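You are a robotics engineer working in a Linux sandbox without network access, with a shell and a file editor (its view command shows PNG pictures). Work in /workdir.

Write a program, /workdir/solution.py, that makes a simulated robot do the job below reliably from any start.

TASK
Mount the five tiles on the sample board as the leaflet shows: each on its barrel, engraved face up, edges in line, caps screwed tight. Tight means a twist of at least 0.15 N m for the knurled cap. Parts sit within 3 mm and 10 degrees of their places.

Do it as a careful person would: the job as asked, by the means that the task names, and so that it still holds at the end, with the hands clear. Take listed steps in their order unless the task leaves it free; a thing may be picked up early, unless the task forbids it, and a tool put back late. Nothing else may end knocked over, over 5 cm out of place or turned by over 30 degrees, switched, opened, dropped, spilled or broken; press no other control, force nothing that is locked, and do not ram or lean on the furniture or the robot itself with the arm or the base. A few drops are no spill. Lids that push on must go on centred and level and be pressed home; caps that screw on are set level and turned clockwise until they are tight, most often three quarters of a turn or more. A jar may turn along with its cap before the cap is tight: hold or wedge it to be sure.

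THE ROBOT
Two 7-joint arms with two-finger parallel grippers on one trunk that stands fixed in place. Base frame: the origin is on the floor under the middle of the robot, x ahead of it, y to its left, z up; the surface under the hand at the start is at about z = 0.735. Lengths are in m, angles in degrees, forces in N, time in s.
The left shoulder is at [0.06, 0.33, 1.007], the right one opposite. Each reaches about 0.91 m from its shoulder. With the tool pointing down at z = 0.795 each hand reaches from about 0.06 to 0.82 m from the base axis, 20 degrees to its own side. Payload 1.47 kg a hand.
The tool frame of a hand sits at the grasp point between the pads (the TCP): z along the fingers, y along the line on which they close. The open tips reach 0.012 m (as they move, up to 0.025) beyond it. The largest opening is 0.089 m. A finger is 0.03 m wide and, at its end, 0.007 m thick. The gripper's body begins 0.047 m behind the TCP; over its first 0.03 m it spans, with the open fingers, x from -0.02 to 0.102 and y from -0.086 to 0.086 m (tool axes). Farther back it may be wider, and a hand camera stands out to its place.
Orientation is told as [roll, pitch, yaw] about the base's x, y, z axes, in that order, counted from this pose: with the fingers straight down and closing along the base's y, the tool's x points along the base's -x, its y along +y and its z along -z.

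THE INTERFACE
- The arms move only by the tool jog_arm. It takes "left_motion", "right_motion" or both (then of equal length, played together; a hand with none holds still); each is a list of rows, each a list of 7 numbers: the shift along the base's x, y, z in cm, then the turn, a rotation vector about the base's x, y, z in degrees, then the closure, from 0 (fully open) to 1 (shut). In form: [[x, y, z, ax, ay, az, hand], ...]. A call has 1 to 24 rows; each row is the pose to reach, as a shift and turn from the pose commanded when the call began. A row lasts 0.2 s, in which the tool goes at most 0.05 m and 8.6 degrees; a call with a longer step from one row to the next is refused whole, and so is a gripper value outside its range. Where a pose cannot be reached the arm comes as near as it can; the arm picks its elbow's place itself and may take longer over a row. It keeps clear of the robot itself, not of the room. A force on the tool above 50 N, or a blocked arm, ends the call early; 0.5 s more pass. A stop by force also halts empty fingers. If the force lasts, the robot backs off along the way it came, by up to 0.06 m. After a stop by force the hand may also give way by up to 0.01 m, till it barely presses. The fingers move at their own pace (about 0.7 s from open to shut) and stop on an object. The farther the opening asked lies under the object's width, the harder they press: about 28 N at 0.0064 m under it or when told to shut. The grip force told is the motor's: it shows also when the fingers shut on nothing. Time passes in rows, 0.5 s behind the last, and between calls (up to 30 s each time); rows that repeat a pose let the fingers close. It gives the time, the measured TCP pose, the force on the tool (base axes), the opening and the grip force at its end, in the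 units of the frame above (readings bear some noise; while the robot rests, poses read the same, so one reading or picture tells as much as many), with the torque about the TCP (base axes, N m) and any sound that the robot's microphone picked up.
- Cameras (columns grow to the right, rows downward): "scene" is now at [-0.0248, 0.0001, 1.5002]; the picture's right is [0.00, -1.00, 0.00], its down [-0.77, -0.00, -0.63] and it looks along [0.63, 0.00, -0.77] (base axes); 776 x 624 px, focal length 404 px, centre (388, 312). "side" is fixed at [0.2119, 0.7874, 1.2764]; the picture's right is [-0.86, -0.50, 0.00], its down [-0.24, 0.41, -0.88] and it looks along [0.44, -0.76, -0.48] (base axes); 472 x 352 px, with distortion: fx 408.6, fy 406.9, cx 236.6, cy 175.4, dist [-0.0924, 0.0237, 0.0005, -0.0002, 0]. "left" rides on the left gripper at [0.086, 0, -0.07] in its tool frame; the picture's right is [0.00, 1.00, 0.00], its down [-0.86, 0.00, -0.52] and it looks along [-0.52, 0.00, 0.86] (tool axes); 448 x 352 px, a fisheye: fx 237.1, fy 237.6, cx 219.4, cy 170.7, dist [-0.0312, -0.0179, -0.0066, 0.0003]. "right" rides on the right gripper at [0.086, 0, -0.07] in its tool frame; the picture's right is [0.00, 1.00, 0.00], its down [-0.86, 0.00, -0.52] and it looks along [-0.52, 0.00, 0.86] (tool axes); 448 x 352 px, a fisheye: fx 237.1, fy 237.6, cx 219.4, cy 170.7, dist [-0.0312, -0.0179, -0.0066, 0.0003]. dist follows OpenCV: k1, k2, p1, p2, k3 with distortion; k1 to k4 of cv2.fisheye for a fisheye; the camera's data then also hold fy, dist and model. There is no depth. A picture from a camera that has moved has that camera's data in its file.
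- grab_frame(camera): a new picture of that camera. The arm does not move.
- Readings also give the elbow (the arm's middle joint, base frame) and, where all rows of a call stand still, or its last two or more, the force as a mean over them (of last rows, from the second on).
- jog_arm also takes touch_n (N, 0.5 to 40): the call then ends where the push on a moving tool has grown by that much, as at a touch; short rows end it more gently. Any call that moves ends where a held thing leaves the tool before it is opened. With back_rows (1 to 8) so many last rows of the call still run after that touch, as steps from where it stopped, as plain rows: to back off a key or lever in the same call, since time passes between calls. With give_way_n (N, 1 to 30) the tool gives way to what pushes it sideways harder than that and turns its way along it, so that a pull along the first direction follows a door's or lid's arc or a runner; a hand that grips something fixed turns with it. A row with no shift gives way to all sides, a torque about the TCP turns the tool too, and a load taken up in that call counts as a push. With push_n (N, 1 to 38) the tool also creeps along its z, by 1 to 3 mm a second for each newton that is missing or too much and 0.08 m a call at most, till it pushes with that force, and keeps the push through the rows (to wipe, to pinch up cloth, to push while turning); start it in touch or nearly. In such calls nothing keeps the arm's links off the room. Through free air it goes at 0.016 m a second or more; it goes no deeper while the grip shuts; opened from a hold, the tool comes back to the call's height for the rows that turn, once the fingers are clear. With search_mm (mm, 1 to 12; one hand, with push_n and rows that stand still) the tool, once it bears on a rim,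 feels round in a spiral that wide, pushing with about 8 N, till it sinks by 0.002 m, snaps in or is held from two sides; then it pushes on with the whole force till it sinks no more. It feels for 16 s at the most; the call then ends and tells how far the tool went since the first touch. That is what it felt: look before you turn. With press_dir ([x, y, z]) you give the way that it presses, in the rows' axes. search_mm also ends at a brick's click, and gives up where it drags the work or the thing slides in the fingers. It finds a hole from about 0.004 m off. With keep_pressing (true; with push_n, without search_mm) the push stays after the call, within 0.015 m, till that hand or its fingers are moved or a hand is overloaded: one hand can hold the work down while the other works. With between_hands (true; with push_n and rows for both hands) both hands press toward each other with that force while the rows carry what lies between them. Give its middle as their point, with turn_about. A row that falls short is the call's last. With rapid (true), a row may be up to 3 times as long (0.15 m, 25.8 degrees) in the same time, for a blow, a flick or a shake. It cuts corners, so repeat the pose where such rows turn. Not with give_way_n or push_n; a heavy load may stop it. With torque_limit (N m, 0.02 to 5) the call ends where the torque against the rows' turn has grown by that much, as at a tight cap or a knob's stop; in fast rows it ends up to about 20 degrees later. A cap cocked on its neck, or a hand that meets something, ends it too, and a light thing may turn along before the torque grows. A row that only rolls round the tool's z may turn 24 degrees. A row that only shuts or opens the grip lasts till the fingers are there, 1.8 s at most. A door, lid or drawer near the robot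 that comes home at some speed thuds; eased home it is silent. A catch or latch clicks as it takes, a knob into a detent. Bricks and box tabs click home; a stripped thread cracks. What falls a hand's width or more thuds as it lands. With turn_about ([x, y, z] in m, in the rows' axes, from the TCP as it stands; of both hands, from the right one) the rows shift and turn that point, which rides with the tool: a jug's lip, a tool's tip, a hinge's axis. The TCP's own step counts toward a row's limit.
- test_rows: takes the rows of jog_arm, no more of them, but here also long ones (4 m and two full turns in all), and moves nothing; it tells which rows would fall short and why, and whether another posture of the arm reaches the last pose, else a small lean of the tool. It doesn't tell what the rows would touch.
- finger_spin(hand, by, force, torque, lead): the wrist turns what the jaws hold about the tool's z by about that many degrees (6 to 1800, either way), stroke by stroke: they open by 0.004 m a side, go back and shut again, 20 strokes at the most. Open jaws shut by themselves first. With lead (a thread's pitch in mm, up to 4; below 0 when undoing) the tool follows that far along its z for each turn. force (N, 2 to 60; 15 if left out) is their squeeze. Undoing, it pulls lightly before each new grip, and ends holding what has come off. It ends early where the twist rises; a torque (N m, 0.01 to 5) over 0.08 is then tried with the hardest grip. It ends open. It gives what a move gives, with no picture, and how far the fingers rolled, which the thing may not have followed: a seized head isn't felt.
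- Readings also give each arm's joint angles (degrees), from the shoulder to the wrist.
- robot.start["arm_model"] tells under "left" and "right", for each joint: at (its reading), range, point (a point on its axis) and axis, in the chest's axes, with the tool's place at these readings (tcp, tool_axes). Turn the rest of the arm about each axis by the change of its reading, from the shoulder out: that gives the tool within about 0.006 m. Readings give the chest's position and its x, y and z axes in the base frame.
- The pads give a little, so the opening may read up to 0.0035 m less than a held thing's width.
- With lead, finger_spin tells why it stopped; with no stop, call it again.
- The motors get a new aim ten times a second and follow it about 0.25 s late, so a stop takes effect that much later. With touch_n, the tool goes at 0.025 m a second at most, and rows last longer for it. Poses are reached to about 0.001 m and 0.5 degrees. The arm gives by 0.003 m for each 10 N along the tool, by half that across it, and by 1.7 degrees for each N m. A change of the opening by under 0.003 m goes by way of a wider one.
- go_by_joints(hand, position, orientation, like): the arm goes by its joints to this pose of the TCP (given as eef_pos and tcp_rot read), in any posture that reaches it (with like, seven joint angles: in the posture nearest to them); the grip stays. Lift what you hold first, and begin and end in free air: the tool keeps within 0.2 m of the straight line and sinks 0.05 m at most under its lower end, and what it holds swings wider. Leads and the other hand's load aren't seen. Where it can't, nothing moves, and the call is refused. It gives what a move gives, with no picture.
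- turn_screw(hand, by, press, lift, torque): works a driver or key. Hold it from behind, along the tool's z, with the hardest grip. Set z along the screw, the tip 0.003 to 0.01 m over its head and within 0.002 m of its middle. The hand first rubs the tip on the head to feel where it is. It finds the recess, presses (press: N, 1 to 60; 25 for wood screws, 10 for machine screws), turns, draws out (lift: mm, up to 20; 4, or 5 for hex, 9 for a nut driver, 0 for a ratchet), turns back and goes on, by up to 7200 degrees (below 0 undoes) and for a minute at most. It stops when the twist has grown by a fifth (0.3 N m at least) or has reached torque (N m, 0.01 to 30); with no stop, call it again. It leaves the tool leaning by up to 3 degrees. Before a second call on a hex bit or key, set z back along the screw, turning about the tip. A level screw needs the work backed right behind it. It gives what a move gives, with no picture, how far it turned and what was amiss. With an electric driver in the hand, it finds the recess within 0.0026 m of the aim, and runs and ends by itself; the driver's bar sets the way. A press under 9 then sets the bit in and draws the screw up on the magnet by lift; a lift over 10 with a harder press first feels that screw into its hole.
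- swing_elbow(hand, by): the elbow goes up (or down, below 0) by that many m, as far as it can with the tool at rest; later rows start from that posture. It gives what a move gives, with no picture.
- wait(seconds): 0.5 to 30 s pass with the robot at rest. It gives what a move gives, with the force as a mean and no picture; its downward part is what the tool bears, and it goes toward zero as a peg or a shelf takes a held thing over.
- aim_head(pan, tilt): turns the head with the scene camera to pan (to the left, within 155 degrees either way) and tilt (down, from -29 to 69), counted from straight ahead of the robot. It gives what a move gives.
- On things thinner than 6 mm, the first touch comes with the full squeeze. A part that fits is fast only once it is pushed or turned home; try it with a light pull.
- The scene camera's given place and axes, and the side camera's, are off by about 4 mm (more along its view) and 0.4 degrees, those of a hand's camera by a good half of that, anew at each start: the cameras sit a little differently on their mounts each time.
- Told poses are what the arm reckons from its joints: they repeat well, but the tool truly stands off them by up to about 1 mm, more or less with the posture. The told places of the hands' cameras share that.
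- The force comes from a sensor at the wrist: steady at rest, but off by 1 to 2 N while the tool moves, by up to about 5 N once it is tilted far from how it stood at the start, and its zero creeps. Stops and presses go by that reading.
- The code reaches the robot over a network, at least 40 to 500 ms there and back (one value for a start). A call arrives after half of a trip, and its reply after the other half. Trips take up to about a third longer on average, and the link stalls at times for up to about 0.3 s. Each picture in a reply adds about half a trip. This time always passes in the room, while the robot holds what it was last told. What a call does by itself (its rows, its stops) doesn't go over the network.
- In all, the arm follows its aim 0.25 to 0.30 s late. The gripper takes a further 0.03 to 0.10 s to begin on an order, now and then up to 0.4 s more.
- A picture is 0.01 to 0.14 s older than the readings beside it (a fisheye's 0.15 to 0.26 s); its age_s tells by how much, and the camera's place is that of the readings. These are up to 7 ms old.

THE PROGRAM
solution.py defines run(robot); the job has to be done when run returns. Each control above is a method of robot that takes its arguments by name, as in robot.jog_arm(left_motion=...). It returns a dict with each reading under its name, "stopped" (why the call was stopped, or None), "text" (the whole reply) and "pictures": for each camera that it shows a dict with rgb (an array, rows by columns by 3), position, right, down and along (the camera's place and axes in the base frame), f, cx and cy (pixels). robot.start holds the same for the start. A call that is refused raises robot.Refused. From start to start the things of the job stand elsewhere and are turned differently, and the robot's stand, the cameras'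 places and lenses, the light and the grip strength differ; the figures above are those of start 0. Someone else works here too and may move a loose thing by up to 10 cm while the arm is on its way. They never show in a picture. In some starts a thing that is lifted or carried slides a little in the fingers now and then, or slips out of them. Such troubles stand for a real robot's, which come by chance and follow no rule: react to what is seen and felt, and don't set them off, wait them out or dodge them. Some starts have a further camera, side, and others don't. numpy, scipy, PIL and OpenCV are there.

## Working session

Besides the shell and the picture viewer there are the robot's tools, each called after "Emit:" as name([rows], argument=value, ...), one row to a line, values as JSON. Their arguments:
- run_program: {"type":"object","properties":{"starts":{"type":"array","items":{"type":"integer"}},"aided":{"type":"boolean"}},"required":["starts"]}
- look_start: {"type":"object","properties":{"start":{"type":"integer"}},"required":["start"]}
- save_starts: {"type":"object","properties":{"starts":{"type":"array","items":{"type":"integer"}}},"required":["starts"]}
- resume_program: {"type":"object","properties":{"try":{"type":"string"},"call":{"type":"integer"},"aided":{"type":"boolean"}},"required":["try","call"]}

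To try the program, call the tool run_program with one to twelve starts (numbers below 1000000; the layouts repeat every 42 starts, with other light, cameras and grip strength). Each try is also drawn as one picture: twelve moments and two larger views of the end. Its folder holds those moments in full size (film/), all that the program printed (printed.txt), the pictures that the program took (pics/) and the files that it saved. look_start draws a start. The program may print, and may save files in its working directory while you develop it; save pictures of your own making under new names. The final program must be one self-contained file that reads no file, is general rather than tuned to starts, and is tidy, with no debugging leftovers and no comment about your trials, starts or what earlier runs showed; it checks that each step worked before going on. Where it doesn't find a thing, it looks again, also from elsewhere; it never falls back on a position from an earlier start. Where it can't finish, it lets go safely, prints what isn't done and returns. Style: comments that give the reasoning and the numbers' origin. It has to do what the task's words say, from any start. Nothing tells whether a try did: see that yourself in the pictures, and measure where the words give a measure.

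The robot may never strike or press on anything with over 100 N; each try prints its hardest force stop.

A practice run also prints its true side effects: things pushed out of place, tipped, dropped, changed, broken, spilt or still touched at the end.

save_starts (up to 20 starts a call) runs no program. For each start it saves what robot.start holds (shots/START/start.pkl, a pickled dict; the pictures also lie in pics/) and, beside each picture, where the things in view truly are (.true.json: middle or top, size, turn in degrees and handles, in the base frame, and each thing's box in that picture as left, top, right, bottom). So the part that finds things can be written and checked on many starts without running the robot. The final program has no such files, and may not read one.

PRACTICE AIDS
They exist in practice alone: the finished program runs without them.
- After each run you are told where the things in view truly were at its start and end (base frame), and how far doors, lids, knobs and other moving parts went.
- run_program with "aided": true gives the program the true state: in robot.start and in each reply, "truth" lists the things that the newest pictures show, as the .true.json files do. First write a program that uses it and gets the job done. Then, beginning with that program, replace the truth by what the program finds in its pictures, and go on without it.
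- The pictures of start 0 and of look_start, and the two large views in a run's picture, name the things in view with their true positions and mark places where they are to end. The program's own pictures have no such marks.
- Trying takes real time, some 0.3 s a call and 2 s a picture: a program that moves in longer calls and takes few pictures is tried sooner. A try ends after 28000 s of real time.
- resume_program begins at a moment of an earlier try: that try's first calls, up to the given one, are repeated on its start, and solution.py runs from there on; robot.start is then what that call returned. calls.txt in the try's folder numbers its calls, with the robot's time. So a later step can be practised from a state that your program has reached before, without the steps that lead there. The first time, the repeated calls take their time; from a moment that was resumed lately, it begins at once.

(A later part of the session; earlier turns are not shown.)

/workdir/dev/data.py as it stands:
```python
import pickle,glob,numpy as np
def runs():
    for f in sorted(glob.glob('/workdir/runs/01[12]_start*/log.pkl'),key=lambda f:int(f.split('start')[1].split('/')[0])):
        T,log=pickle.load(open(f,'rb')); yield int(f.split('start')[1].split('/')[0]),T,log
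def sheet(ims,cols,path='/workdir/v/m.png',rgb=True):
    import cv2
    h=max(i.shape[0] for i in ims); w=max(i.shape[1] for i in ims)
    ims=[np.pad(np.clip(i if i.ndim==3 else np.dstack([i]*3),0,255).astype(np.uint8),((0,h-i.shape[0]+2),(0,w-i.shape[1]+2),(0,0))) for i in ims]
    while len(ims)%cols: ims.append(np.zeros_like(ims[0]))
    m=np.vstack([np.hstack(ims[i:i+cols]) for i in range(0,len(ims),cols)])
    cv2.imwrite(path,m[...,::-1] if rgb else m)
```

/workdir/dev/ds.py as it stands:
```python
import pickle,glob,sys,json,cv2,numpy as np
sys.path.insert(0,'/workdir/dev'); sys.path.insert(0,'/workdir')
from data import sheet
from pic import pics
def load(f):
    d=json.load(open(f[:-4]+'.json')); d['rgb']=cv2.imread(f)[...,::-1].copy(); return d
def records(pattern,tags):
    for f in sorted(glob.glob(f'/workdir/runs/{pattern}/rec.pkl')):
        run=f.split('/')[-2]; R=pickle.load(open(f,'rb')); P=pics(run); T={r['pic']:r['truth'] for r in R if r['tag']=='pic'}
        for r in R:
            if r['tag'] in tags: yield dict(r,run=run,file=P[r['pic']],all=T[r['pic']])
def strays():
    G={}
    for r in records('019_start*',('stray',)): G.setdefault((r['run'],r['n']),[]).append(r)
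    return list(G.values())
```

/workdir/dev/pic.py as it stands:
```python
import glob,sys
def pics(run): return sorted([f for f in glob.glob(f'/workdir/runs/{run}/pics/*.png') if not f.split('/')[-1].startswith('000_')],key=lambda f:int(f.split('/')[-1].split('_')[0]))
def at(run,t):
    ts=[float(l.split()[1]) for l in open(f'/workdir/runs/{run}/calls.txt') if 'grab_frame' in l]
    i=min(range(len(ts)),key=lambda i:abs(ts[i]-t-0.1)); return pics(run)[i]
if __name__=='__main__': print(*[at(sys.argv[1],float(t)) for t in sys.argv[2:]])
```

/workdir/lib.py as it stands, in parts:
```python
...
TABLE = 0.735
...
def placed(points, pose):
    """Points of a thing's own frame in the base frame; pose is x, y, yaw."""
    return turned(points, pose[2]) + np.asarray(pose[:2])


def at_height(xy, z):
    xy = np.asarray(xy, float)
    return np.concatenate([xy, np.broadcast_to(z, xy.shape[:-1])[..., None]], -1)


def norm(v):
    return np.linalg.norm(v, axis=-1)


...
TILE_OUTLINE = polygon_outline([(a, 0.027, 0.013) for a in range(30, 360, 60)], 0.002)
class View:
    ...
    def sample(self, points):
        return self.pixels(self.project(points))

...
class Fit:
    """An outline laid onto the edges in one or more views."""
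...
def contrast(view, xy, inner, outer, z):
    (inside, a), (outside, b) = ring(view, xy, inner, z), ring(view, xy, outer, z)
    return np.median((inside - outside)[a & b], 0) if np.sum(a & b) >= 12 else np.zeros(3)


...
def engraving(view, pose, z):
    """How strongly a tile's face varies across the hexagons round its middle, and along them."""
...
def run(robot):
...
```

View /workdir/v/m.png

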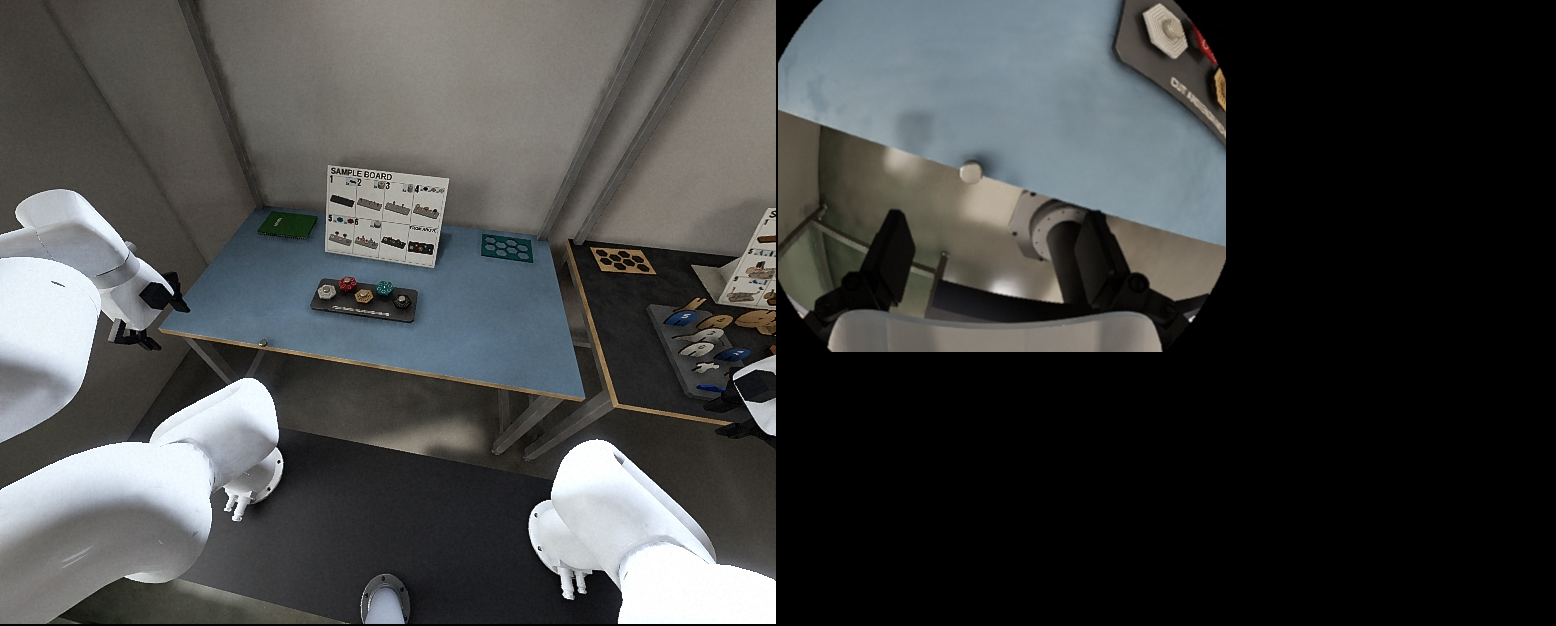

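```bash
cd /workdir; grep -v '^   \.' runs/022_start88/printed.txt | awk '$1>270 && $1<365' | cut -c1-200;  grep -v '^   \.' runs/022_start88/printed.txt | awk '($1>470 && $1<600) || ($1>1255 && $1<1340)' | grep -v -E 'turn '| cut -c1-200; python3 - <<'E'
import json,glob
f=glob.glob('/workdir/shots/22/pics/*scene.true.json')[0]
print([(t['centre']) for t in json.load(open(f))['things'] if 'cap' in t['name']])
E
```

```text
273.7 put down tall barrel [0.7200 0.1400] lean 3 above 1.834
279.4   round [0.7199 0.1389] tall barrel [0.2639 0.7107 0.2834] lying 0.303 r 11.977 raised -0.848 rough 2.381
279.4 look tall barrel [0.7200 0.1400] -> (tall barrel, [-0.0754 -1.0876]) ()
279.4 pick left tall barrel gap 0.029 swing 0.000 lean 0
289.6 track [1.1196 -0.1460 0.2766] raised 0.433 104 1.000 [0.2276 0.3039]
294.6 INSERT tall barrel teal sink 5.700 err [-0.1447 0.4363] [0.1000 -0.3000 -0.4000]
298.5 SEAT tall barrel teal 7.800
301.0 track [0.1898 -0.1414 -0.0389] raised 0.487 103 1.000 [0.2268 0.3168]
305.9 INSERT tall barrel teal sink 5.499 err [-0.3177 0.0347] [-0.2000 0.5000 -0.2000]
309.8 SEAT tall barrel teal 8.001
312.3 track [-0.1959 0.0741 0.1429] raised 0.253 102 1.000 [0.2260 0.3074]
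317.4 INSERT tall barrel teal sink 4.900 err [-0.0834 0.0188] [-1.40 2.70 0.80]
321.2 SEAT tall barrel teal 7.499
321.2 SETBACK the tall barrel does not go onto its stud
329.6 put down tall barrel [0.7200 0.1400] lean 0 above 9.574
331.9 STEP (tall barrel, teal)
336.6   round [0.7205 0.1391] tall barrel [0.2888 0.6970 0.2752] lying 0.298 r 11.819 raised 0.588 rough 2.385
336.6 look tall barrel [0.7200 0.1400] -> (tall barrel, [0.5112 -0.9033]) ()
336.6 pick left tall barrel gap 0.029 swing 0.000 lean 0
348.2 track [0.1976 0.0063 -0.0667] raised 0.594 102 1.000 [0.2303 0.3097]
353.1 INSERT tall barrel teal sink 6.698 err [-0.1577 0.3060] [0.1000 -0.2000 -0.4000]
356.2 SEAT tall barrel teal -0.198
359.9 track [-0.2957 0.0536 -0.0396] raised 0.308 111 1.000 [0.2221 0.2811]
359.9 SEEN tall barrel teal 0.731 [0.00 0.75 0.00 0.00 0.00 -30.00]
359.9 STEP (white, white)
475.8   tile red [0.54 0.36 56.05] agree 1.000 168 raised 0.947 lines 0.040 marks 0.207
475.8 look red [0.5360 0.3580] -> (red, [0.2773 0.0964]) ()
475.8 pick left red gap 0.073 swing -7.323 lean 0
485.5 SETBACK the red has slipped out of the fingers
486.7 STEP (red, red)
492.3 EXAMINE red [0.5364 0.3581] 3
492.3   tile red [0.53 0.28 50.34] agree 0.778 252 raised -0.230 lines 0.024 marks 0.139
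492.3   stray red score 0.281 [0.5360 0.2883 0.7377] [8.54 0.00 43.10]
499.6 EXAMINE red [0.5252 0.1841] 3
499.6   tile red [0.53 0.28 50.40] agree 0.790 252 raised -0.373 lines 0.026 marks 0.158
499.6   stray red score 0.270 [0.5333 0.2759 0.7395] [165.47 0.00 65.71]
506.9 EXAMINE red [0.5059 0.0183] 3
506.9   stray red score 0.307 [0.4925 0.0605 0.7500] [108.21 0.00 36.92]
514.4 EXAMINE red [0.6308 0.0127] 3
514.4   round [0.6412 0.0385] tall barrel [0.0923 0.1603 0.0939] lying 0.196 r 11.996 raised 0.234 rough 0.332
514.4   stray red score 0.269 [0.6244 0.0339 0.7759] [357.18 0.00 1.72]
521.8 EXAMINE red [0.7557 0.0070] 3
521.8   stray red score 0.308 [0.7796 0.0448 0.7500] [291.80 0.00 72.46]
527.8 stock [0.63 0.01 177.42] [0.88 0.06 3.32] ((teal, [0.6400 0.2100]), (cap, [0.7950 0.2685]), (cap, [0.5758 -0.2020]), (cap, [0.6901 0.5744]), (cap, [0.7499 -0.2471]), (cap, [0.5835 -0.4530]), (re
534.0   tile red [0.53 0.28 50.46] agree 1.000 168 raised 0.468 lines 0.027 marks 0.202
534.0 look red [0.5319 0.2832] -> (red, [0.0735 0.0999]) ()
534.0 pick left red gap 0.063 swing -3.885 lean 0
542.7 SETBACK the red has slipped out of the fingers
544.0 STEP (red, red)
549.4 EXAMINE red [0.5324 0.2832] 3
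549.4   round [0.5392 0.1930] cap [0.2570 0.1193 0.3117] lying 0.359 r 11.382 raised 0.252 rough 0.408
549.4   round [0.5208 0.1954] cap [0.3116 0.1611 0.3307] lying 0.361 r 10.797 raised -0.144 rough 0.432
549.4   round [0.5161 0.1870] tall barrel [0.2926 0.3241 0.3100] lying 0.368 r 11.971 raised 0.132 rough 0.325
549.4   stray red score 0.768 [0.5280 0.1769 0.7401] [272.02 3.50 81.20]
549.4 GRASP left red [0.5280 0.1769] 0.735 [0.0022 -0.0610 0.9981] swing -48.647 lean 0 width 0.054 gap 0.035
568.6 put down red [0.5250 0.1700] lean 0 above 1.864
576.5 EXAMINE red [0.5250 0.1700] 3
576.5   tile red [0.52 0.17 40.88] agree 0.925 252 raised -0.830 lines 0.028 marks 0.152
576.5   stray red score 0.261 [0.5237 0.1769 0.7398] [332.58 0.00 64.00]
589.3   tile red [0.52 0.17 40.67] agree 0.964 168 raised 0.959 lines 0.031 marks 0.182
589.3 look red [0.5250 0.1700] -> (red, [-0.4308 -0.0253]) ()
589.3 pick right red gap 0.034 swing -6.430 lean 0
598.8 track [0.4313 0.2645 -0.1156] raised 0.405 150 0.973 [0.2745 0.1082]
1258.5   round [0.5816 -0.4547] cap [0.5124 0.3349 0.7184] lying 0.338 r 10.197 raised -0.495 rough 0.011
1258.5 look cap [0.5835 -0.4530] -> (cap, [-1.91 -1.71]) ()
1258.5 pick right cap gap 0.246 swing 0.000 lean 0
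1268.2 SETBACK the cap has slipped out of the fingers
1269.4 STEP (cap, red)
1275.5 EXAMINE cap [0.6127 -0.3180] 3
1275.5   round [0.6133 -0.3092] cap [0.4846 0.3478 0.6256] lying 0.332 r 9.826 raised -0.408 rough 0.009
1275.5   stray cap score 0.250 [0.6123 -0.3102 0.7427] [259.43 0.00 6.40]
1283.2 EXAMINE cap [0.5812 -0.4543] 3
1283.2   stray cap score 0.250 [0.6981 -0.5504 0.7456] [179.27 90.00 43.05]
1292.0 EXAMINE cap [0.6442 -0.1818] 3
1292.0   stray cap score 0.253 [0.7152 -0.0983 0.7938] [85.95 62.00 -30.06]
1305.8 EXAMINE cap [0.6304 0.0128] 3
1305.8   round [0.5583 0.0066] tall barrel [0.0682 0.1131 0.0952] lying 0.233 r 11.914 raised 0.320 rough 0.569
1305.8   round [0.5652 -0.0027] cap [0.1607 0.0617 0.1934] lying 0.242 r 10.435 raised 0.235 rough 0.232
1305.8   round [0.5630 -0.0249] short barrel [0.2161 0.1495 0.1917] lying 0.227 r 12.038 raised 0.023 rough 0.348
1305.8   round [0.7025 -0.0460] tall barrel [0.1554 0.1650 0.1546] lying 0.233 r 11.755 raised 0.089 rough 0.512
1305.8   round [0.7066 0.0010] cap [0.0443 0.0465 0.0687] lying 0.221 r 10.348 raised 0.236 rough 0.445
1305.8   round [0.6743 -0.0270] short barrel [0.2429 0.2177 0.2351] lying 0.287 r 12.249 raised 0.117 rough 0.520
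1305.8   round [0.7174 -0.0229] tall barrel [0.1988 0.2094 0.1825] lying 0.240 r 11.968 raised 0.105 rough 0.373
1305.8   round [0.6839 -0.0055] short barrel [0.2803 0.2670 0.2572] lying 0.286 r 11.680 raised -0.021 rough 0.567
1305.8   stray cap score 0.396 [0.6608 0.0037 0.7629] [147.31 90.00 34.00]
1314.2 EXAMINE cap [0.7552 0.0054] 3
1314.2   round [0.6957 -0.0296] cap [0.2980 0.2761 0.3203] lying 0.295 r 10.864 raised 0.449 rough 0.229
1314.2   round [0.6581 -0.0035] short barrel [0.1872 0.1838 0.1813] lying 0.204 r 12.342 raised 0.158 rough 0.859
1314.2   round [0.6926 -0.0377] tall barrel [0.1942 0.2470 0.1655] lying 0.254 r 11.445 raised -0.398 rough 0.444
1314.2   round [0.7047 -0.0205] tall barrel [0.1110 0.1362 0.0889] lying 0.253 r 11.409 raised 0.219 rough 0.441
1314.2   round [0.6863 -0.0042] cap [0.1003 0.0988 0.1247] lying 0.178 r 10.840 raised -0.603 rough 0.316
1314.2   round [0.6697 -0.0428] tall barrel [0.0712 0.0894 0.0577] lying 0.152 r 12.214 raised -0.337 rough 0.731
1314.2   stray cap score 0.320 [0.7173 0.0614 0.7598] [270.90 90.00 34.84]
1322.8 EXAMINE cap [0.5056 0.0201] 3
1322.8   round [0.5509 -0.0207] cap [0.2325 0.2050 0.2612] lying 0.243 r 10.809 raised 0.017 rough 0.315
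1322.8   stray cap score 0.386 [0.5462 -0.0025 0.7930] [143.12 90.00 45.93]
1328.3 stock [0.63 0.01 176.62] [0.88 0.06 3.32] ((cap, [0.6901 0.5744]), (None, [0.8028 0.0158]), (cap, [0.6133 -0.3092]))
1334.1   round [0.6135 -0.3086] cap [0.5017 0.3336 0.7090] lying 0.341 r 9.922 raised -0.510 rough 0.006
1334.1 look cap [0.6133 -0.3092] -> (cap, [0.2008 0.6712]) ()
1334.1 pick right cap gap 0.189 swing 0.000 lean 0
[[0.384, 0.459, 0.742], [0.654, 0.446, 0.742], [0.717, -0.086, 0.742], [0.457, 0.233, 0.742], [0.472, 0.061, 0.742]]
```

```bash
cd /workdir; python3 - <<'E'
import sys; sys.path.insert(0,'dev')
from ds import *
from pic import at
fs=[at('022_start88',t) for t in (289.6,348.2,105,598.8,660)]+[at('022_start86',t) for t in (430,)]
print(fs)
sheet([cv2.resize(cv2.imread(f)[120:330,90:350,::-1],None,fx=2,fy=2,interpolation=cv2.INTER_CUBIC) for f in fs],3)
E
```

```text
['/workdir/runs/022_start88/pics/211_left.png', '/workdir/runs/022_start88/pics/251_left.png', '/workdir/runs/022_start88/pics/074_left.png', '/workdir/runs/022_start88/pics/426_right.png', '/workdir/runs/022_start88/pics/466_left.png', '/workdir/runs/022_start86/pics/302_left.png']
```

View /workdir/v/m.png

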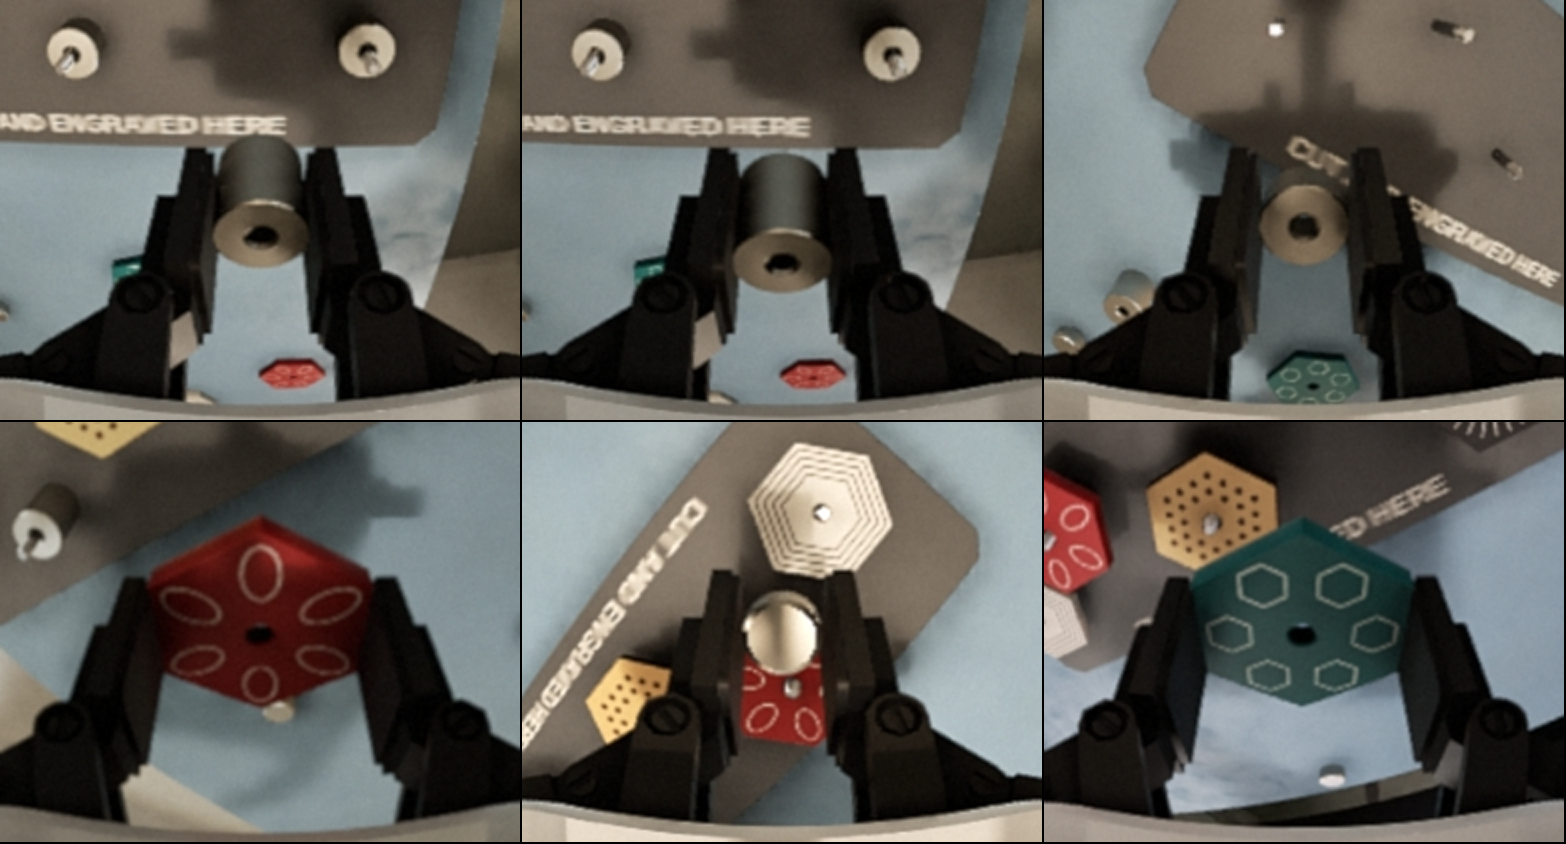

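```bash
cd /workdir; for s in 131 137; do echo "== $s"; grep -v '^   \.' runs/022_start$s/printed.txt | sed -n '/DROPPED/,$p' | grep -v -E 'track|SEAT|SEEN|INSERT|^Setback|STEP|  round|  tile | look | pick ' | awk '!/EXAMINE/ && !(/stray/ && $(NF-6)+0<0.4 && $(NF-6)+0>0)' | cut -c1-190; done
```

```text
== 131
131.9 DROPPED short barrel t 1 (((0.567, 0.027, 0.756), 0))
131.9 SETBACK the short barrel has slipped out of the fingers
161.4   stray short barrel score 0.736 [0.5670 0.0260 0.7575] [164.30 0.00 51.66]
161.4 GRASP left short barrel [0.5670 0.0260] 0.750 [0.0000 0.0000 1.0000] swing 30.948 lean 0 width 0.024 gap 0.010
177.6 put down short barrel [0.4650 0.0200] lean 0 above 1.787
215.3 SEARCH sink 29.003 err [-3.17 0.89] relative [-3.08 1.17]
284.6 put down tall barrel [0.6900 -0.0850] lean 3 above 3.015
297.1 DROPPED tall barrel t 0.113 (((0.686, -0.081, 0.749), 0))
297.1 SETBACK the tall barrel has slipped out of the fingers
359.3 stock [0.59 0.15 274.38] [0.83 0.08 4.97] ((black, [0.4820 -0.0960]), (red, [0.7780 0.4260]), (beige, [0.5280 -0.2900]), (white, [0.7380 0.1720]), (teal, [0.6200 0.4600]), (cap, [0.717
407.2   stray white score 0.411 [0.6773 0.1367 0.7686] [184.86 58.33 3.42]
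413.1 stock [0.59 0.15 274.53] [0.83 0.09 2.20] ((black, [0.4820 -0.0960]), (red, [0.7780 0.4260]), (beige, [0.5280 -0.2900]), (teal, [0.6200 0.4600]), (cap, [0.7175 0.2473]), (cap, [0.7592 
632.7   stray white score 0.566 [0.6225 0.4632 0.7440] [431.95 -3.07 -31.66]
632.7 GRASP left white [0.6225 0.4632] 0.738 [-0.0166 -0.0509 0.9986] swing 26.933 lean 0 width 0.054 gap 0.064
649.6 put down white [0.6300 0.4700] lean 0 above 4.464
753.5   stray white score 0.651 [0.7800 0.4278 0.7440] [239.42 4.42 73.83]
753.5 GRASP left white [0.7800 0.4278] 0.737 [-0.0392 -0.0663 0.9970] swing 5.554 lean 6 width 0.054 gap 0.053
770.4 put down white [0.5250 0.4250] lean 6 above 4.716
777.5   stray white score 0.413 [0.6277 0.4687 0.7449] [14.61 -6.13 -0.49]
Giving up: no white is to be found
Not done: white on the white tile's stud, beige on the beige tile's stud, black on the black tile's stud, red on the red tile's stud, teal on the teal tile's stud, cap on the white tile's st
                                                                                                                                                                                              
== 137
64.0 DROPPED short barrel t 1 (((0.494, 0.257, 0.756), 0))
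64.0 SETBACK the short barrel has slipped out of the fingers
74.8   stray short barrel score 0.737 [0.4933 0.2573 0.7571] [246.00 0.00 47.07]
74.8 GRASP left short barrel [0.4933 0.2573] 0.749 [0.0000 0.0000 1.0000] swing 9.519 lean 0 width 0.024 gap 0.013
91.8 put down short barrel [0.4950 0.3650] lean 0 above 2.177
221.4 SEARCH sink 28.897 err [0.02 1.96] relative [0.17 1.95]
246.0 DROPPED tall barrel t 0.573 (((0.486, 0.112, 0.763), 0))
246.0 SETBACK the tall barrel has slipped out of the fingers
259.7   stray tall barrel score 0.665 [0.4859 0.1121 0.7649] [266.97 0.00 60.89]
259.7 GRASP left tall barrel [0.4859 0.1121] 0.755 [0.0000 0.0000 1.0000] swing 7.094 lean 0 width 0.024 gap 0.010
276.2 put down tall barrel [0.4200 -0.0400] lean 0 above 8.177
295.1   stray tall barrel score 0.414 [0.4724 -0.1131 0.7449] [116.65 90.00 56.05]
382.1 put down tall barrel [0.7050 0.3950] lean 12 above 1.802
429.0 DROPPED white t 0.960 (((0.522, 0.314, 0.749), 20))
429.0 SETBACK the white has slipped out of the fingers
443.4   stray white score 0.765 [0.5206 0.3143 0.7511] [445.61 20.15 -56.45]
443.4 GRASP left white [0.5206 0.3143] 0.741 [0.0264 0.3434 0.9388] swing 89.468 lean 0 width 0.054 gap -0.003
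453.7   touch above 2.893
466.6 put down white [0.5250 0.3950] lean 0 above 8.516
475.4   stray white score 0.420 [0.4216 0.4292 0.7544] [37.10 -13.65 37.63]
543.7 SEARCH sink 14.891 err [-1.50 -1.55] relative [-2.12 -0.43]
576.4 SEARCH sink 14.600 err [-1.0361 0.3388] relative [-0.6620 0.8660]
626.3 DROPPED teal t 0.478 (((0.471, 0.537, 0.739), 0))
626.3 SETBACK the teal has slipped out of the fingers
682.9 stock [0.54 0.13 274.78] [0.7560 0.0670 0.5536] ((cap, [0.4000 0.2053]), (cap, [0.3883 0.0365]), (cap, [0.3670 0.3038]), (cap, [0.5906 0.5792]), (cap, [0.4562 -0.3806]), (teal, [0.4698
698.3 SETBACK the teal has slipped out of the fingers
708.0   stray teal score 0.769 [0.4099 0.5539 0.7386] [283.57 0.00 30.47]
708.0 GRASP left teal [0.4099 0.5539] 0.735 [0.0000 0.0000 1.0000] swing -18.579 lean 0 width 0.054 gap 0.065
726.5 put down teal [0.4200 0.5600] lean 0 above 2.264
736.8 GRASP left teal [0.4206 0.5601] 0.735 [-0.0000 -0.0000 -1.0000] swing -0.052 lean -22 width 0.054 gap 0.050
759.9 put down teal [0.4200 0.5600] lean 80 above 10.419
799.7 put down teal [0.4500 0.4100] lean 0 above 1.864
841.0 DROPPED cap t 0.586 (((0.411, 0.246, 0.742), 180))
841.0 SETBACK the cap has slipped out of the fingers
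854.3 GRASP left cap [0.4107 0.2462] 0.735 [-0.0000 -0.0000 -1.0000] swing -6.565 lean -10 width 0.022 gap 0.012
877.9 put down cap [0.4800 0.3950] lean 70 above 4.268
889.0   stray cap score 0.548 [0.4729 0.3936 0.7473] [190.21 90.00 6.51]
889.0 GRASP left cap [0.4729 0.3936] 0.737 [0.9842 0.1773 -0.0000] swing 1.456 lean -10 width 0.022 gap 0.051
907.9 put down cap [0.4800 0.3950] lean 70 above 1.466
959.5 DROPPED cap t 0.332 (((0.440, 0.116, 0.742), 180))
959.5 SETBACK the cap has slipped out of the fingers
974.1 GRASP left cap [0.4389 0.1162] 0.735 [-0.0000 -0.0000 -1.0000] swing 29.433 lean -10 width 0.022 gap 0.007
992.7 put down cap [0.4050 0.0800] lean 70 above 4.268
1002.8   stray cap score 0.510 [0.3962 0.0817 0.7473] [325.38 90.00 24.41]
1002.8 GRASP left cap [0.3962 0.0817] 0.737 [0.8229 -0.5682 0.0000] swing 1.826 lean -10 width 0.022 gap 0.024
1021.5 put down cap [0.4050 0.0800] lean 70 above 3.866
1079.8 SETBACK the left arm fell short
1086.5 put down cap [0.4050 0.1850] lean 0 above 1.535
1109.4 SETBACK the left arm fell short
1115.9 put down cap [0.4050 0.1700] lean 0 above 2.135
1139.8 SETBACK the left arm fell short
1146.4 put down cap [0.4050 0.1550] lean 1 above 1.677
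1169.0 SETBACK the left arm fell short
1175.4 put down cap [0.4050 0.1550] lean 0 above 2.535
1198.0 SETBACK the left arm fell short
1204.7 put down cap [0.4050 0.1550] lean 0 above 2.028
1227.7 SETBACK the left arm fell short
1234.5 put down cap [0.4050 0.1400] lean 0 above 1.928
1258.1 SETBACK the left arm fell short
1264.5 put down cap [0.4050 0.1400] lean 0 above 0.228
1287.3 SETBACK the left arm fell short
1294.0 put down cap [0.4050 0.1400] lean 1 above 0.370
1316.9 SETBACK the left arm fell short
1323.4 put down cap [0.4050 0.1400] lean 1 above 1.870
1346.1 SETBACK the left arm fell short
1352.8 put down cap [0.4050 0.1400] lean 0 above 1.728
1376.0 SETBACK the left arm fell short
1383.5 put down cap [0.4050 0.1400] lean 0 above 1.528
1407.0 SETBACK the left arm fell short
1413.6 put down cap [0.4050 0.1400] lean 0 above 1.828
1436.3 SETBACK the left arm fell short
1442.8 put down cap [0.4050 0.1400] lean 0 above 1.528
1465.5 SETBACK the left arm fell short
1472.1 put down cap [0.4050 0.1400] lean 0 above 1.628
1494.7 SETBACK the left arm fell short
1502.1 put down cap [0.4050 0.1400] lean 0 above 1.528
Not done: cap on the black tile's stud, cap on the red tile's stud, cap on the teal tile's stud
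                                                                                                                                                                                              
```

```bash
cd /workdir; grep -v '^   \.' runs/022_start131/printed.txt | awk '$1>385 && $1<440' | cut -c1-220; grep -v '^   \.' runs/022_start131/printed.txt | grep 'tile white' | head -20; echo; sed -n '/^1086.5 put/,/^1115.9/p' runs/022_start137/printed.txt | cut -c1-220
```

```text
388.3 track [-0.6777 0.6722 -0.0145] raised 0.382 117 1.000 [0.2570 0.2285]
388.3 SEEN tall barrel teal 0.791 [0.00 0.00 0.00 0.00 0.00 -30.00]
388.3 STEP (white, white)
400.3   tile white [0.73 0.17 35.06] agree 0.940 168 raised 0.791 lines 0.082 marks 0.079
400.3   round [0.7172 0.2480] cap [0.4481 0.2308 0.6369] lying 0.438 r 10.486 raised 0.223 rough 0.034
400.3   round [0.7824 0.1096] cap [0.3555 0.3062 0.4517] lying 0.308 r 9.813 raised -0.135 rough 0.005
400.3 look white [0.7380 0.1720] -> (beige, [-3.94 0.20]) ((cap, [0.7172 0.2480]), (cap, [0.7824 0.1096]))
407.2 EXAMINE white [0.7772 0.1085] 3
407.2   tile white [0.73 0.17 35.33] agree 0.996 252 raised 1.046 lines 0.043 marks 0.036
407.2   round [0.7830 0.1088] cap [0.3994 0.2489 0.5629] lying 0.359 r 10.004 raised 1.022 rough 0.007
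407.2   stray white score 0.411 [0.6773 0.1367 0.7686] [184.86 58.33 3.42]
413.1 stock [0.59 0.15 274.53] [0.83 0.09 2.20] ((black, [0.4820 -0.0960]), (red, [0.7780 0.4260]), (beige, [0.5280 -0.2900]), (teal, [0.6200 0.4600]), (cap, [0.7175 0.2473]), (cap, [0.7592 -0.1717]), (cap, [0.6991 -0.16
420.8 EXAMINE white [0.5780 0.2773] 3
420.8   stray white score 0.248 [0.6220 0.2113 0.7500] [145.99 0.00 7.84]
427.4 EXAMINE white [0.5879 0.1527] 3
427.4   stray white score 0.246 [0.6802 0.0833 0.7883] [114.76 25.86 37.11]
434.4 EXAMINE white [0.5977 0.0281] 3
434.4   stray white score 0.253 [0.6411 0.0148 0.7500] [216.51 0.00 25.09]
102.0   tile white [0.73 0.17 34.98] agree 0.775 142 raised 0.764 lines 0.061 marks 0.023
255.4   tile white [0.73 0.17 35.80] agree 0.912 125 raised 0.285 lines 0.037 marks 0.038
400.3   tile white [0.73 0.17 35.06] agree 0.940 168 raised 0.791 lines 0.082 marks 0.079
407.2   tile white [0.73 0.17 35.33] agree 0.996 252 raised 1.046 lines 0.043 marks 0.036
569.3   tile white [0.73 0.17 35.22] agree 1.000 252 raised 1.819 lines 0.055 marks 0.037

1086.5 put down cap [0.4050 0.1850] lean 0 above 1.535
   . 1087.8 l jog 1 {} [0.4049 0.1852 0.7615] h-23 l0.4 w0.0338 F [0.8, -0.8, 0.5] Mz -0.03 J7 116.5 
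   . 1089.1 l jog 2 {} [0.4043 0.1843 0.8358] h-23 l0.3 w0.0338 F [0.4, -1.0, 0.0] Mz -0.01 J7 122.2 
1089.1 STEP (cap, black)
   . 1090.8 l jog 3 {} [0.3307 0.2154 0.8645] h-23 l0.2 w0.0338 F [0.4, -1.0, 0.4] Mz -0.02 J7 117.1 
   . 1092.8 l jog 3 {} [0.4056 0.1850 0.8360] h-23 l-0.4 w0.0338 F [0.2, -1.0, -0.1] Mz -0.02 J7 122.8 
1092.8   round [0.4052 0.1835] cap [0.4871 0.3072 0.5930] lying 0.311 r 10.143 raised -0.209 rough 0.018
1092.8 look cap [0.4050 0.1850] -> (cap, [0.15 -1.47]) ()
1092.8 pick left cap gap 0.026 swing 0.000 lean 0
   . 1094.8 l jog 1 {} [0.4050 0.1836 0.8122] h-23 l-0.0 w0.0338 F [0.3, -0.5, 0.1] Mz -0.02 J7 121.2 
   . 1097.9 l jog 11 {'touch_n': 5} [0.4046 0.1833 0.7620] h-23 l-0.0 w0.0338 F [0.0, -0.6, 0.4] Mz -0.02 J7 118.1 
   . 1099.2 l jog 1 {} [0.4047 0.1833 0.7623] h-23 l-0.0 w0.0217 F [0.2, -0.9, 0.6] Mz -0.03 J7 118.0 
   . 1100.5 l jog 2 {} [0.4051 0.1827 0.8360] h-23 l0.1 w0.0217 F [0.4, -0.7, 0.2] Mz -0.03 J7 122.6 
   . 1102.6 l jog 6 {} [0.4856 0.0354 0.8614] h2 l0.1 w0.0217 F [0.1, -0.7, 0.1] Mz -0.02 J7 175.2 
   . 1104.1 l jog 3 {} [0.4858 0.0353 0.8619] h2 l0.1 w0.0217 F [0.3, -0.8, 0.5] Mz -0.03 J7 175.3 
   . 1105.2 l jog 2 {} [0.4858 0.0353 0.8619] h2 l0.1 w0.0217 F [0.3, -0.7, 0.6] Mz -0.02 J7 175.3 
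   . 1106.7 l jog 3 {} [0.4858 0.0353 0.8619] h2 l0.1 w0.0217 F [0.3, -0.8, 0.5] Mz -0.02 J7 175.3 
   . 1107.8 l jog 2 {} [0.4859 0.0343 0.8618] h2 l0.1 w0.0217 F [0.1, -0.9, 0.1] Mz -0.02 J7 175.5 
   . 1109.4 l jog 3 {} [0.4858 0.0343 0.8618] h2 l0.1 w0.0217 F [0.3, -0.7, 0.1] Mz -0.02 J7 175.5 
1109.4 SETBACK the left arm fell short
Setback: the left arm fell short
   . 1111.3 l jog 5 {} [0.4039 0.1707 0.8352] h-25 l0.3 w0.0217 F [0.2, -1.0, 0.0] Mz -0.01 J7 122.3 
   . 1112.6 l jog 2 {} [0.4045 0.1704 0.7994] h-25 l0.3 w0.0217 F [0.3, -0.5, 0.0] Mz -0.03 J7 120.4 
   . 1115.9 l jog 11 {'touch_n': 5} [0.4051 0.1703 0.7621] h-25 l0.3 w0.0217 F [0.1, -0.6, 0.4] Mz -0.02 J7 118.2 stopped in row 11 (left hand): the force on the tool changed by as much as was asked; the commanded pose n
1115.9 put down cap [0.4050 0.1700] lean 0 above 2.135
```

```bash
cd /workdir; cat > dev/w2.py <<'E'
from ds import *
import lib
from lib import *
lib.dbg=lambda *a:None
rows=[]
for r in records('02[12]_start*',('inspect','examine')):
    P=pics(r['run']); n=2 if r['tag']=='inspect' else r['n']
    views=None
    for t in r['all']:
        if t['name'] in('white tile','beige tile') and abs(t['centre'][2]-0.739)<0.001 and t.get('tilt',0)<5 and abs(np.array(t['centre'][:2])-r['centre']).max()<0.1:
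            views=views or [View(load(P[r['pic']-k]),r['fix']) for k in range(n)][::-1]
            z=TABLE+0.008; xy=np.array(t['centre'][:2]); yaw=t['turn_deg'] if 'turn_deg' in t else t['turn']
            fit=Fit(views,TILE_OUTLINE,[*xy,yaw],z,(0.003,0.002,0.0012),(0.005,0.005,5,0.0003,0.001))
            out=[]
            for v in views:
                u=v.sample(at_height(placed(0.9*TILE_OUTLINE[0],fit.pose),z)[None])[1].mean()
                c=contrast(v,xy,np.arange(0.008,0.025,0.002),(0.039,0.041,0.043),z)
                out.append((u,*engraving(v,fit.pose,z+fit.raised),*c))
            rows.append((t['name'],r['run'],r['pic'],r['tag'],norm(xy-r['centre']),fit.agree,out,P[r['pic']],xy,fit.pose,r['fix']))
pickle.dump(rows,open('wb.pkl','wb'))
for n,run,pic,tag,d,a,out,*_ in sorted(rows,key=lambda r:r[0]):
    print(n[:5],run[9:],pic,tag[:3],'%.3f %.2f'%(d,a),' | '.join('u%.1f L%.3f M%.3f %.2f %.2f %.2f'%o for o in out[-2:]))
E
cd dev; python3 -c "
from ds import *
print(next(records('022_start131',('inspect',)))['all'][0])"; python3 w2.py
```

```text
{'name': 'grey sample board', 'centre': [0.589, 0.154, 0.763], 'size': [0.34, 0.136, 0.057], 'yaw': -85.0, 'tilt': 0, 'foot_top_z': [0.735, 0.792]}Traceback (most recent call last):
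  File "/workdir/dev/w2.py", line 12, in <module>
    z=TABLE+0.008; xy=np.array(t['centre'][:2]); yaw=t['turn_deg'] if 'turn_deg' in t else t['turn']
                                                                                           ~^^^^^^^^
KeyError: 'turn'
```

```bash
cd /workdir/dev; sed -i "s/yaw=t\['turn_deg'\] if 'turn_deg' in t else t\['turn'\]/yaw=t['yaw']/" w2.py; python3 w2.py
```

```text
beige 128 53 ins 0.098 1.00 u0.2 L0.000 M0.173 0.00 0.00 0.00 | u1.0 L0.057 M0.137 0.16 0.82 0.07
beige 128 60 exa 0.098 1.00 u1.0 L0.058 M0.194 -0.07 0.89 0.07 | u1.0 L0.051 M0.156 0.12 0.79 0.07
beige 128 69 ins 0.091 1.00 u0.2 L0.000 M0.102 0.00 0.00 0.00 | u1.0 L0.061 M0.174 0.12 0.94 0.07
beige 128 77 ins 0.003 1.00 u1.0 L0.055 M0.126 0.13 0.75 0.07 | u1.0 L0.054 M0.114 0.15 0.84 0.06
beige 128 87 exa 0.001 1.00 u1.0 L0.061 M0.167 0.09 0.73 0.07 | u1.0 L0.065 M0.193 0.09 0.74 0.07
beige 128 89 ins 0.001 1.00 u1.0 L0.059 M0.125 0.09 0.74 0.07 | u1.0 L0.059 M0.129 0.02 0.91 0.06
beige 86 117 ins 0.098 1.00 u0.2 L0.000 M0.138 0.00 0.00 0.00 | u1.0 L0.062 M0.173 0.13 0.76 0.08
beige 86 143 ins 0.003 0.99 u1.0 L0.056 M0.150 0.10 0.69 0.07 | u1.0 L0.052 M0.178 0.11 0.92 0.06
beige 101 32 ins 0.112 1.00 u0.0 L0.000 M0.000 0.00 0.00 0.00 | u0.6 L0.053 M0.332 0.00 0.78 0.08
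beige 101 34 ins 0.091 1.00 u0.5 L0.003 M0.174 0.00 0.00 0.00 | u1.0 L0.055 M0.166 0.08 0.69 0.08
beige 101 50 ins 0.004 1.00 u1.0 L0.056 M0.186 0.08 0.66 0.07 | u1.0 L0.049 M0.229 -0.17 0.88 0.06
beige 101 52 ins 0.001 1.00 u1.0 L0.059 M0.168 0.09 0.65 0.07 | u1.0 L0.057 M0.193 -0.03 0.86 0.07
beige 106 46 ins 0.003 1.00 u1.0 L0.040 M0.153 0.12 0.76 0.08 | u1.0 L0.059 M0.163 0.18 0.92 0.06
beige 106 48 ins 0.001 1.00 u1.0 L0.055 M0.159 0.09 0.72 0.07 | u1.0 L0.050 M0.156 -0.00 0.83 0.06
beige 112 54 ins 0.004 0.94 u1.0 L0.035 M0.175 0.03 0.53 0.08 | u1.0 L0.050 M0.185 0.03 0.77 0.07
beige 112 56 ins 0.001 0.96 u1.0 L0.047 M0.159 0.04 0.50 0.07 | u1.0 L0.056 M0.238 -0.20 0.86 0.09
beige 129 72 ins 0.108 1.00 u0.3 L0.000 M0.061 0.00 0.00 0.00 | u1.0 L0.058 M0.130 -0.12 0.88 0.07
beige 129 117 exa 0.108 1.00 u1.0 L0.043 M0.067 0.08 0.79 0.07 | u1.0 L0.047 M0.091 0.10 0.76 0.07
beige 129 141 exa 0.073 0.96 u1.0 L0.035 M0.072 0.10 0.70 0.06 | u1.0 L0.045 M0.083 0.05 0.75 0.08
beige 131 26 ins 0.114 0.71 u1.0 L0.065 M0.113 0.05 0.88 0.06 | u1.0 L0.017 M0.193 -0.81 0.15 0.00
beige 131 33 exa 0.114 0.94 u1.0 L0.052 M0.121 -0.01 0.88 0.06 | u1.0 L0.059 M0.099 0.15 0.89 0.05
beige 131 111 exa 0.095 1.00 u0.6 L0.054 M0.256 0.08 0.79 0.06 | u1.0 L0.065 M0.125 0.07 0.79 0.06
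beige 131 135 exa 0.057 1.00 u1.0 L0.048 M0.115 0.10 0.77 0.06 | u1.0 L0.060 M0.118 0.02 0.82 0.06
beige 133 18 ins 0.037 1.00 u0.6 L0.027 M0.179 0.05 0.41 0.06 | u1.0 L0.057 M0.243 0.01 0.92 0.08
beige 137 37 ins 0.107 1.00 u0.0 L0.000 M0.000 0.00 0.00 0.00 | u1.0 L0.051 M0.145 0.06 0.62 0.08
beige 137 39 ins 0.105 1.00 u0.0 L0.000 M0.000 0.00 0.00 0.00 | u1.0 L0.050 M0.144 0.06 0.62 0.08
beige 137 81 ins 0.004 1.00 u1.0 L0.054 M0.143 0.08 0.66 0.08 | u1.0 L0.063 M0.175 0.12 0.95 0.06
beige 86 48 ins 0.098 0.98 u0.2 L0.000 M0.124 0.00 0.00 0.00 | u1.0 L0.061 M0.174 0.13 0.75 0.08
beige 86 56 ins 0.003 1.00 u1.0 L0.060 M0.151 0.10 0.68 0.07 | u1.0 L0.069 M0.171 0.11 0.91 0.06
beige 88 12 ins 0.086 1.00 u0.6 L0.032 M0.133 0.04 0.65 0.08 | u1.0 L0.055 M0.148 0.06 0.63 0.08
beige 88 14 ins 0.070 1.00 u0.7 L0.049 M0.190 0.05 0.65 0.08 | u1.0 L0.045 M0.119 0.06 0.68 0.09
beige 88 16 ins 0.089 1.00 u0.6 L0.040 M0.230 0.08 0.67 0.08 | u1.0 L0.059 M0.153 0.08 0.65 0.08
beige 88 28 ins 0.100 0.79 u1.0 L0.052 M0.089 0.03 0.71 0.09 | u1.0 L0.025 M0.159 -0.61 0.19 0.05
beige 88 57 ins 0.004 1.00 u1.0 L0.048 M0.117 0.03 0.66 0.08 | u1.0 L0.048 M0.127 0.10 0.88 0.07
beige 92 14 ins 0.081 1.00 u1.0 L0.039 M0.156 0.08 0.71 0.06 | u1.0 L0.045 M0.158 0.07 0.82 0.07
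beige 92 16 ins 0.088 1.00 u1.0 L0.060 M0.141 0.09 0.69 0.06 | u1.0 L0.068 M0.144 0.06 0.82 0.07
beige 92 40 ins 0.093 1.00 u0.0 L0.000 M0.000 0.00 0.00 0.00 | u0.8 L0.064 M0.227 0.10 0.72 0.08
beige 92 65 ins 0.002 0.99 u1.0 L0.058 M0.191 0.09 0.78 0.07 | u1.0 L0.072 M0.216 0.06 0.93 0.07
beige 92 67 ins 0.002 0.98 u1.0 L0.047 M0.229 0.07 0.72 0.08 | u1.0 L0.053 M0.205 -0.07 0.85 0.05
beige 93 44 ins 0.004 1.00 u1.0 L0.075 M0.231 0.11 0.71 0.06 | u1.0 L0.062 M0.212 0.02 0.79 0.06
beige 94 34 ins 0.071 0.62 u1.0 L0.072 M0.197 0.12 0.85 0.06 | u1.0 L0.027 M0.244 -1.28 0.23 -0.01
beige 94 42 ins 0.095 1.00 u0.0 L0.000 M0.000 0.00 0.00 0.00 | u0.8 L0.060 M0.198 0.08 0.78 0.07
beige 94 58 ins 0.006 1.00 u1.0 L0.073 M0.234 0.12 0.86 0.06 | u1.0 L0.062 M0.239 0.10 0.95 0.05
beige 94 60 ins 0.001 1.00 u1.0 L0.060 M0.179 0.11 0.77 0.06 | u1.0 L0.054 M0.197 -0.02 0.91 0.06
white 128 14 ins 0.089 1.00 u0.2 L0.000 M0.099 0.00 0.00 0.00 | u1.0 L0.046 M0.011 0.30 0.32 -0.03
white 128 73 ins 0.001 1.00 u1.0 L0.041 M0.022 0.27 0.33 -0.02 | u1.0 L0.036 M0.023 0.32 0.40 -0.02
white 86 14 ins 0.085 0.99 u0.1 L0.000 M0.088 0.00 0.00 0.00 | u1.0 L0.056 M0.012 0.28 0.27 -0.02
white 86 81 exa 0.057 1.00 u1.0 L0.026 M0.016 0.26 0.27 -0.01 | u1.0 L0.040 M0.020 0.27 0.27 -0.02
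white 86 121 ins 0.002 1.00 u1.0 L0.053 M0.031 0.24 0.28 -0.02 | u1.0 L0.050 M0.025 0.32 0.37 -0.01
white 86 137 exa 0.001 1.00 u1.0 L0.041 M0.024 0.11 0.35 -0.01 | u1.0 L0.038 M0.013 0.30 0.29 -0.02
white 86 139 ins 0.001 0.93 u1.0 L0.050 M0.020 0.28 0.30 -0.01 | u1.0 L0.054 M0.040 0.04 0.36 -0.01
white 101 26 ins 0.086 0.95 u1.0 L0.030 M0.029 0.25 0.29 -0.01 | u1.0 L0.023 M0.018 0.25 0.30 -0.02
white 101 42 ins 0.121 0.77 u1.0 L0.031 M0.021 0.30 0.34 -0.01 | u1.0 L0.017 M0.144 0.31 0.30 -0.01
white 101 46 ins 0.004 1.00 u1.0 L0.060 M0.018 0.26 0.28 -0.02 | u1.0 L0.062 M0.034 0.15 0.34 -0.01
white 106 42 ins 0.004 0.77 u1.0 L0.024 M0.061 0.33 0.34 -0.02 | u1.0 L0.063 M0.029 0.43 0.39 -0.01
white 112 48 ins 0.005 0.97 u1.0 L0.019 M0.009 0.16 0.12 0.01 | u1.0 L0.056 M0.026 -0.23 0.35 0.00
white 112 50 ins 0.002 1.00 u1.0 L0.030 M0.011 0.18 0.15 0.00 | u1.0 L0.034 M0.026 0.35 0.22 -0.00
white 129 20 ins 0.092 0.92 u1.0 L0.061 M0.036 0.36 0.41 -0.02 | u1.0 L0.055 M0.035 0.43 0.47 -0.02
white 129 102 exa 0.087 0.98 u1.0 L0.038 M0.019 0.34 0.37 -0.02 | u1.0 L0.053 M0.041 0.11 0.41 -0.02
white 129 114 exa 0.064 1.00 u1.0 L0.057 M0.041 0.30 0.36 -0.02 | u1.0 L0.034 M0.021 0.27 0.32 -0.01
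white 131 20 ins 0.076 0.77 u0.7 L0.029 M0.175 0.25 0.29 -0.02 | u1.0 L0.061 M0.023 0.28 0.30 -0.02
white 131 51 ins 0.078 0.80 u1.0 L0.054 M0.041 0.24 0.42 -0.01 | u1.0 L0.036 M0.038 0.48 0.42 -0.01
white 131 77 ins 0.004 0.94 u1.0 L0.056 M0.024 0.35 0.32 -0.03 | u1.0 L0.082 M0.079 0.46 0.44 -0.02
white 131 80 exa 0.078 1.00 u1.0 L0.027 M0.021 0.25 0.32 -0.02 | u1.0 L0.044 M0.036 0.37 0.43 -0.02
white 131 126 exa 0.023 1.00 u1.0 L0.035 M0.018 0.25 0.31 -0.02 | u1.0 L0.055 M0.037 0.27 0.34 -0.02
white 137 68 ins 0.001 0.96 u1.0 L0.053 M0.020 0.27 0.27 -0.01 | u1.0 L0.070 M0.039 -0.21 0.41 -0.01
white 137 75 exa 0.001 1.00 u1.0 L0.030 M0.032 0.19 0.29 -0.01 | u1.0 L0.037 M0.013 0.24 0.26 -0.01
white 137 77 ins 0.001 1.00 u1.0 L0.050 M0.019 0.24 0.26 -0.01 | u1.0 L0.066 M0.035 -0.07 0.40 -0.00
white 86 14 ins 0.089 1.00 u0.2 L0.000 M0.088 0.00 0.00 0.00 | u1.0 L0.056 M0.012 0.28 0.27 -0.02
white 86 52 ins 0.002 1.00 u1.0 L0.050 M0.032 0.24 0.28 -0.02 | u1.0 L0.053 M0.026 0.32 0.36 -0.01
white 88 20 ins 0.090 0.98 u1.0 L0.049 M0.025 0.32 0.35 -0.02 | u1.0 L0.051 M0.030 0.35 0.45 -0.01
white 88 22 ins 0.088 0.96 u1.0 L0.049 M0.027 0.31 0.35 -0.02 | u1.0 L0.053 M0.029 0.36 0.45 -0.02
white 88 53 ins 0.004 1.00 u1.0 L0.046 M0.016 0.30 0.30 -0.02 | u1.0 L0.058 M0.042 0.27 0.41 -0.01
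white 92 61 ins 0.004 0.99 u1.0 L0.103 M0.038 0.37 0.37 -0.02 | u1.0 L0.089 M0.046 0.21 0.46 -0.01
white 93 40 ins 0.003 1.00 u1.0 L0.067 M0.029 0.25 0.30 -0.02 | u1.0 L0.060 M0.030 0.31 0.40 -0.02
white 94 28 ins 0.076 0.88 u1.0 L0.063 M0.023 0.35 0.40 -0.01 | u1.0 L0.029 M0.106 0.31 0.39 -0.01
white 94 54 ins 0.004 1.00 u1.0 L0.082 M0.023 0.40 0.41 -0.01 | u1.0 L0.074 M0.027 0.32 0.44 -0.01
```

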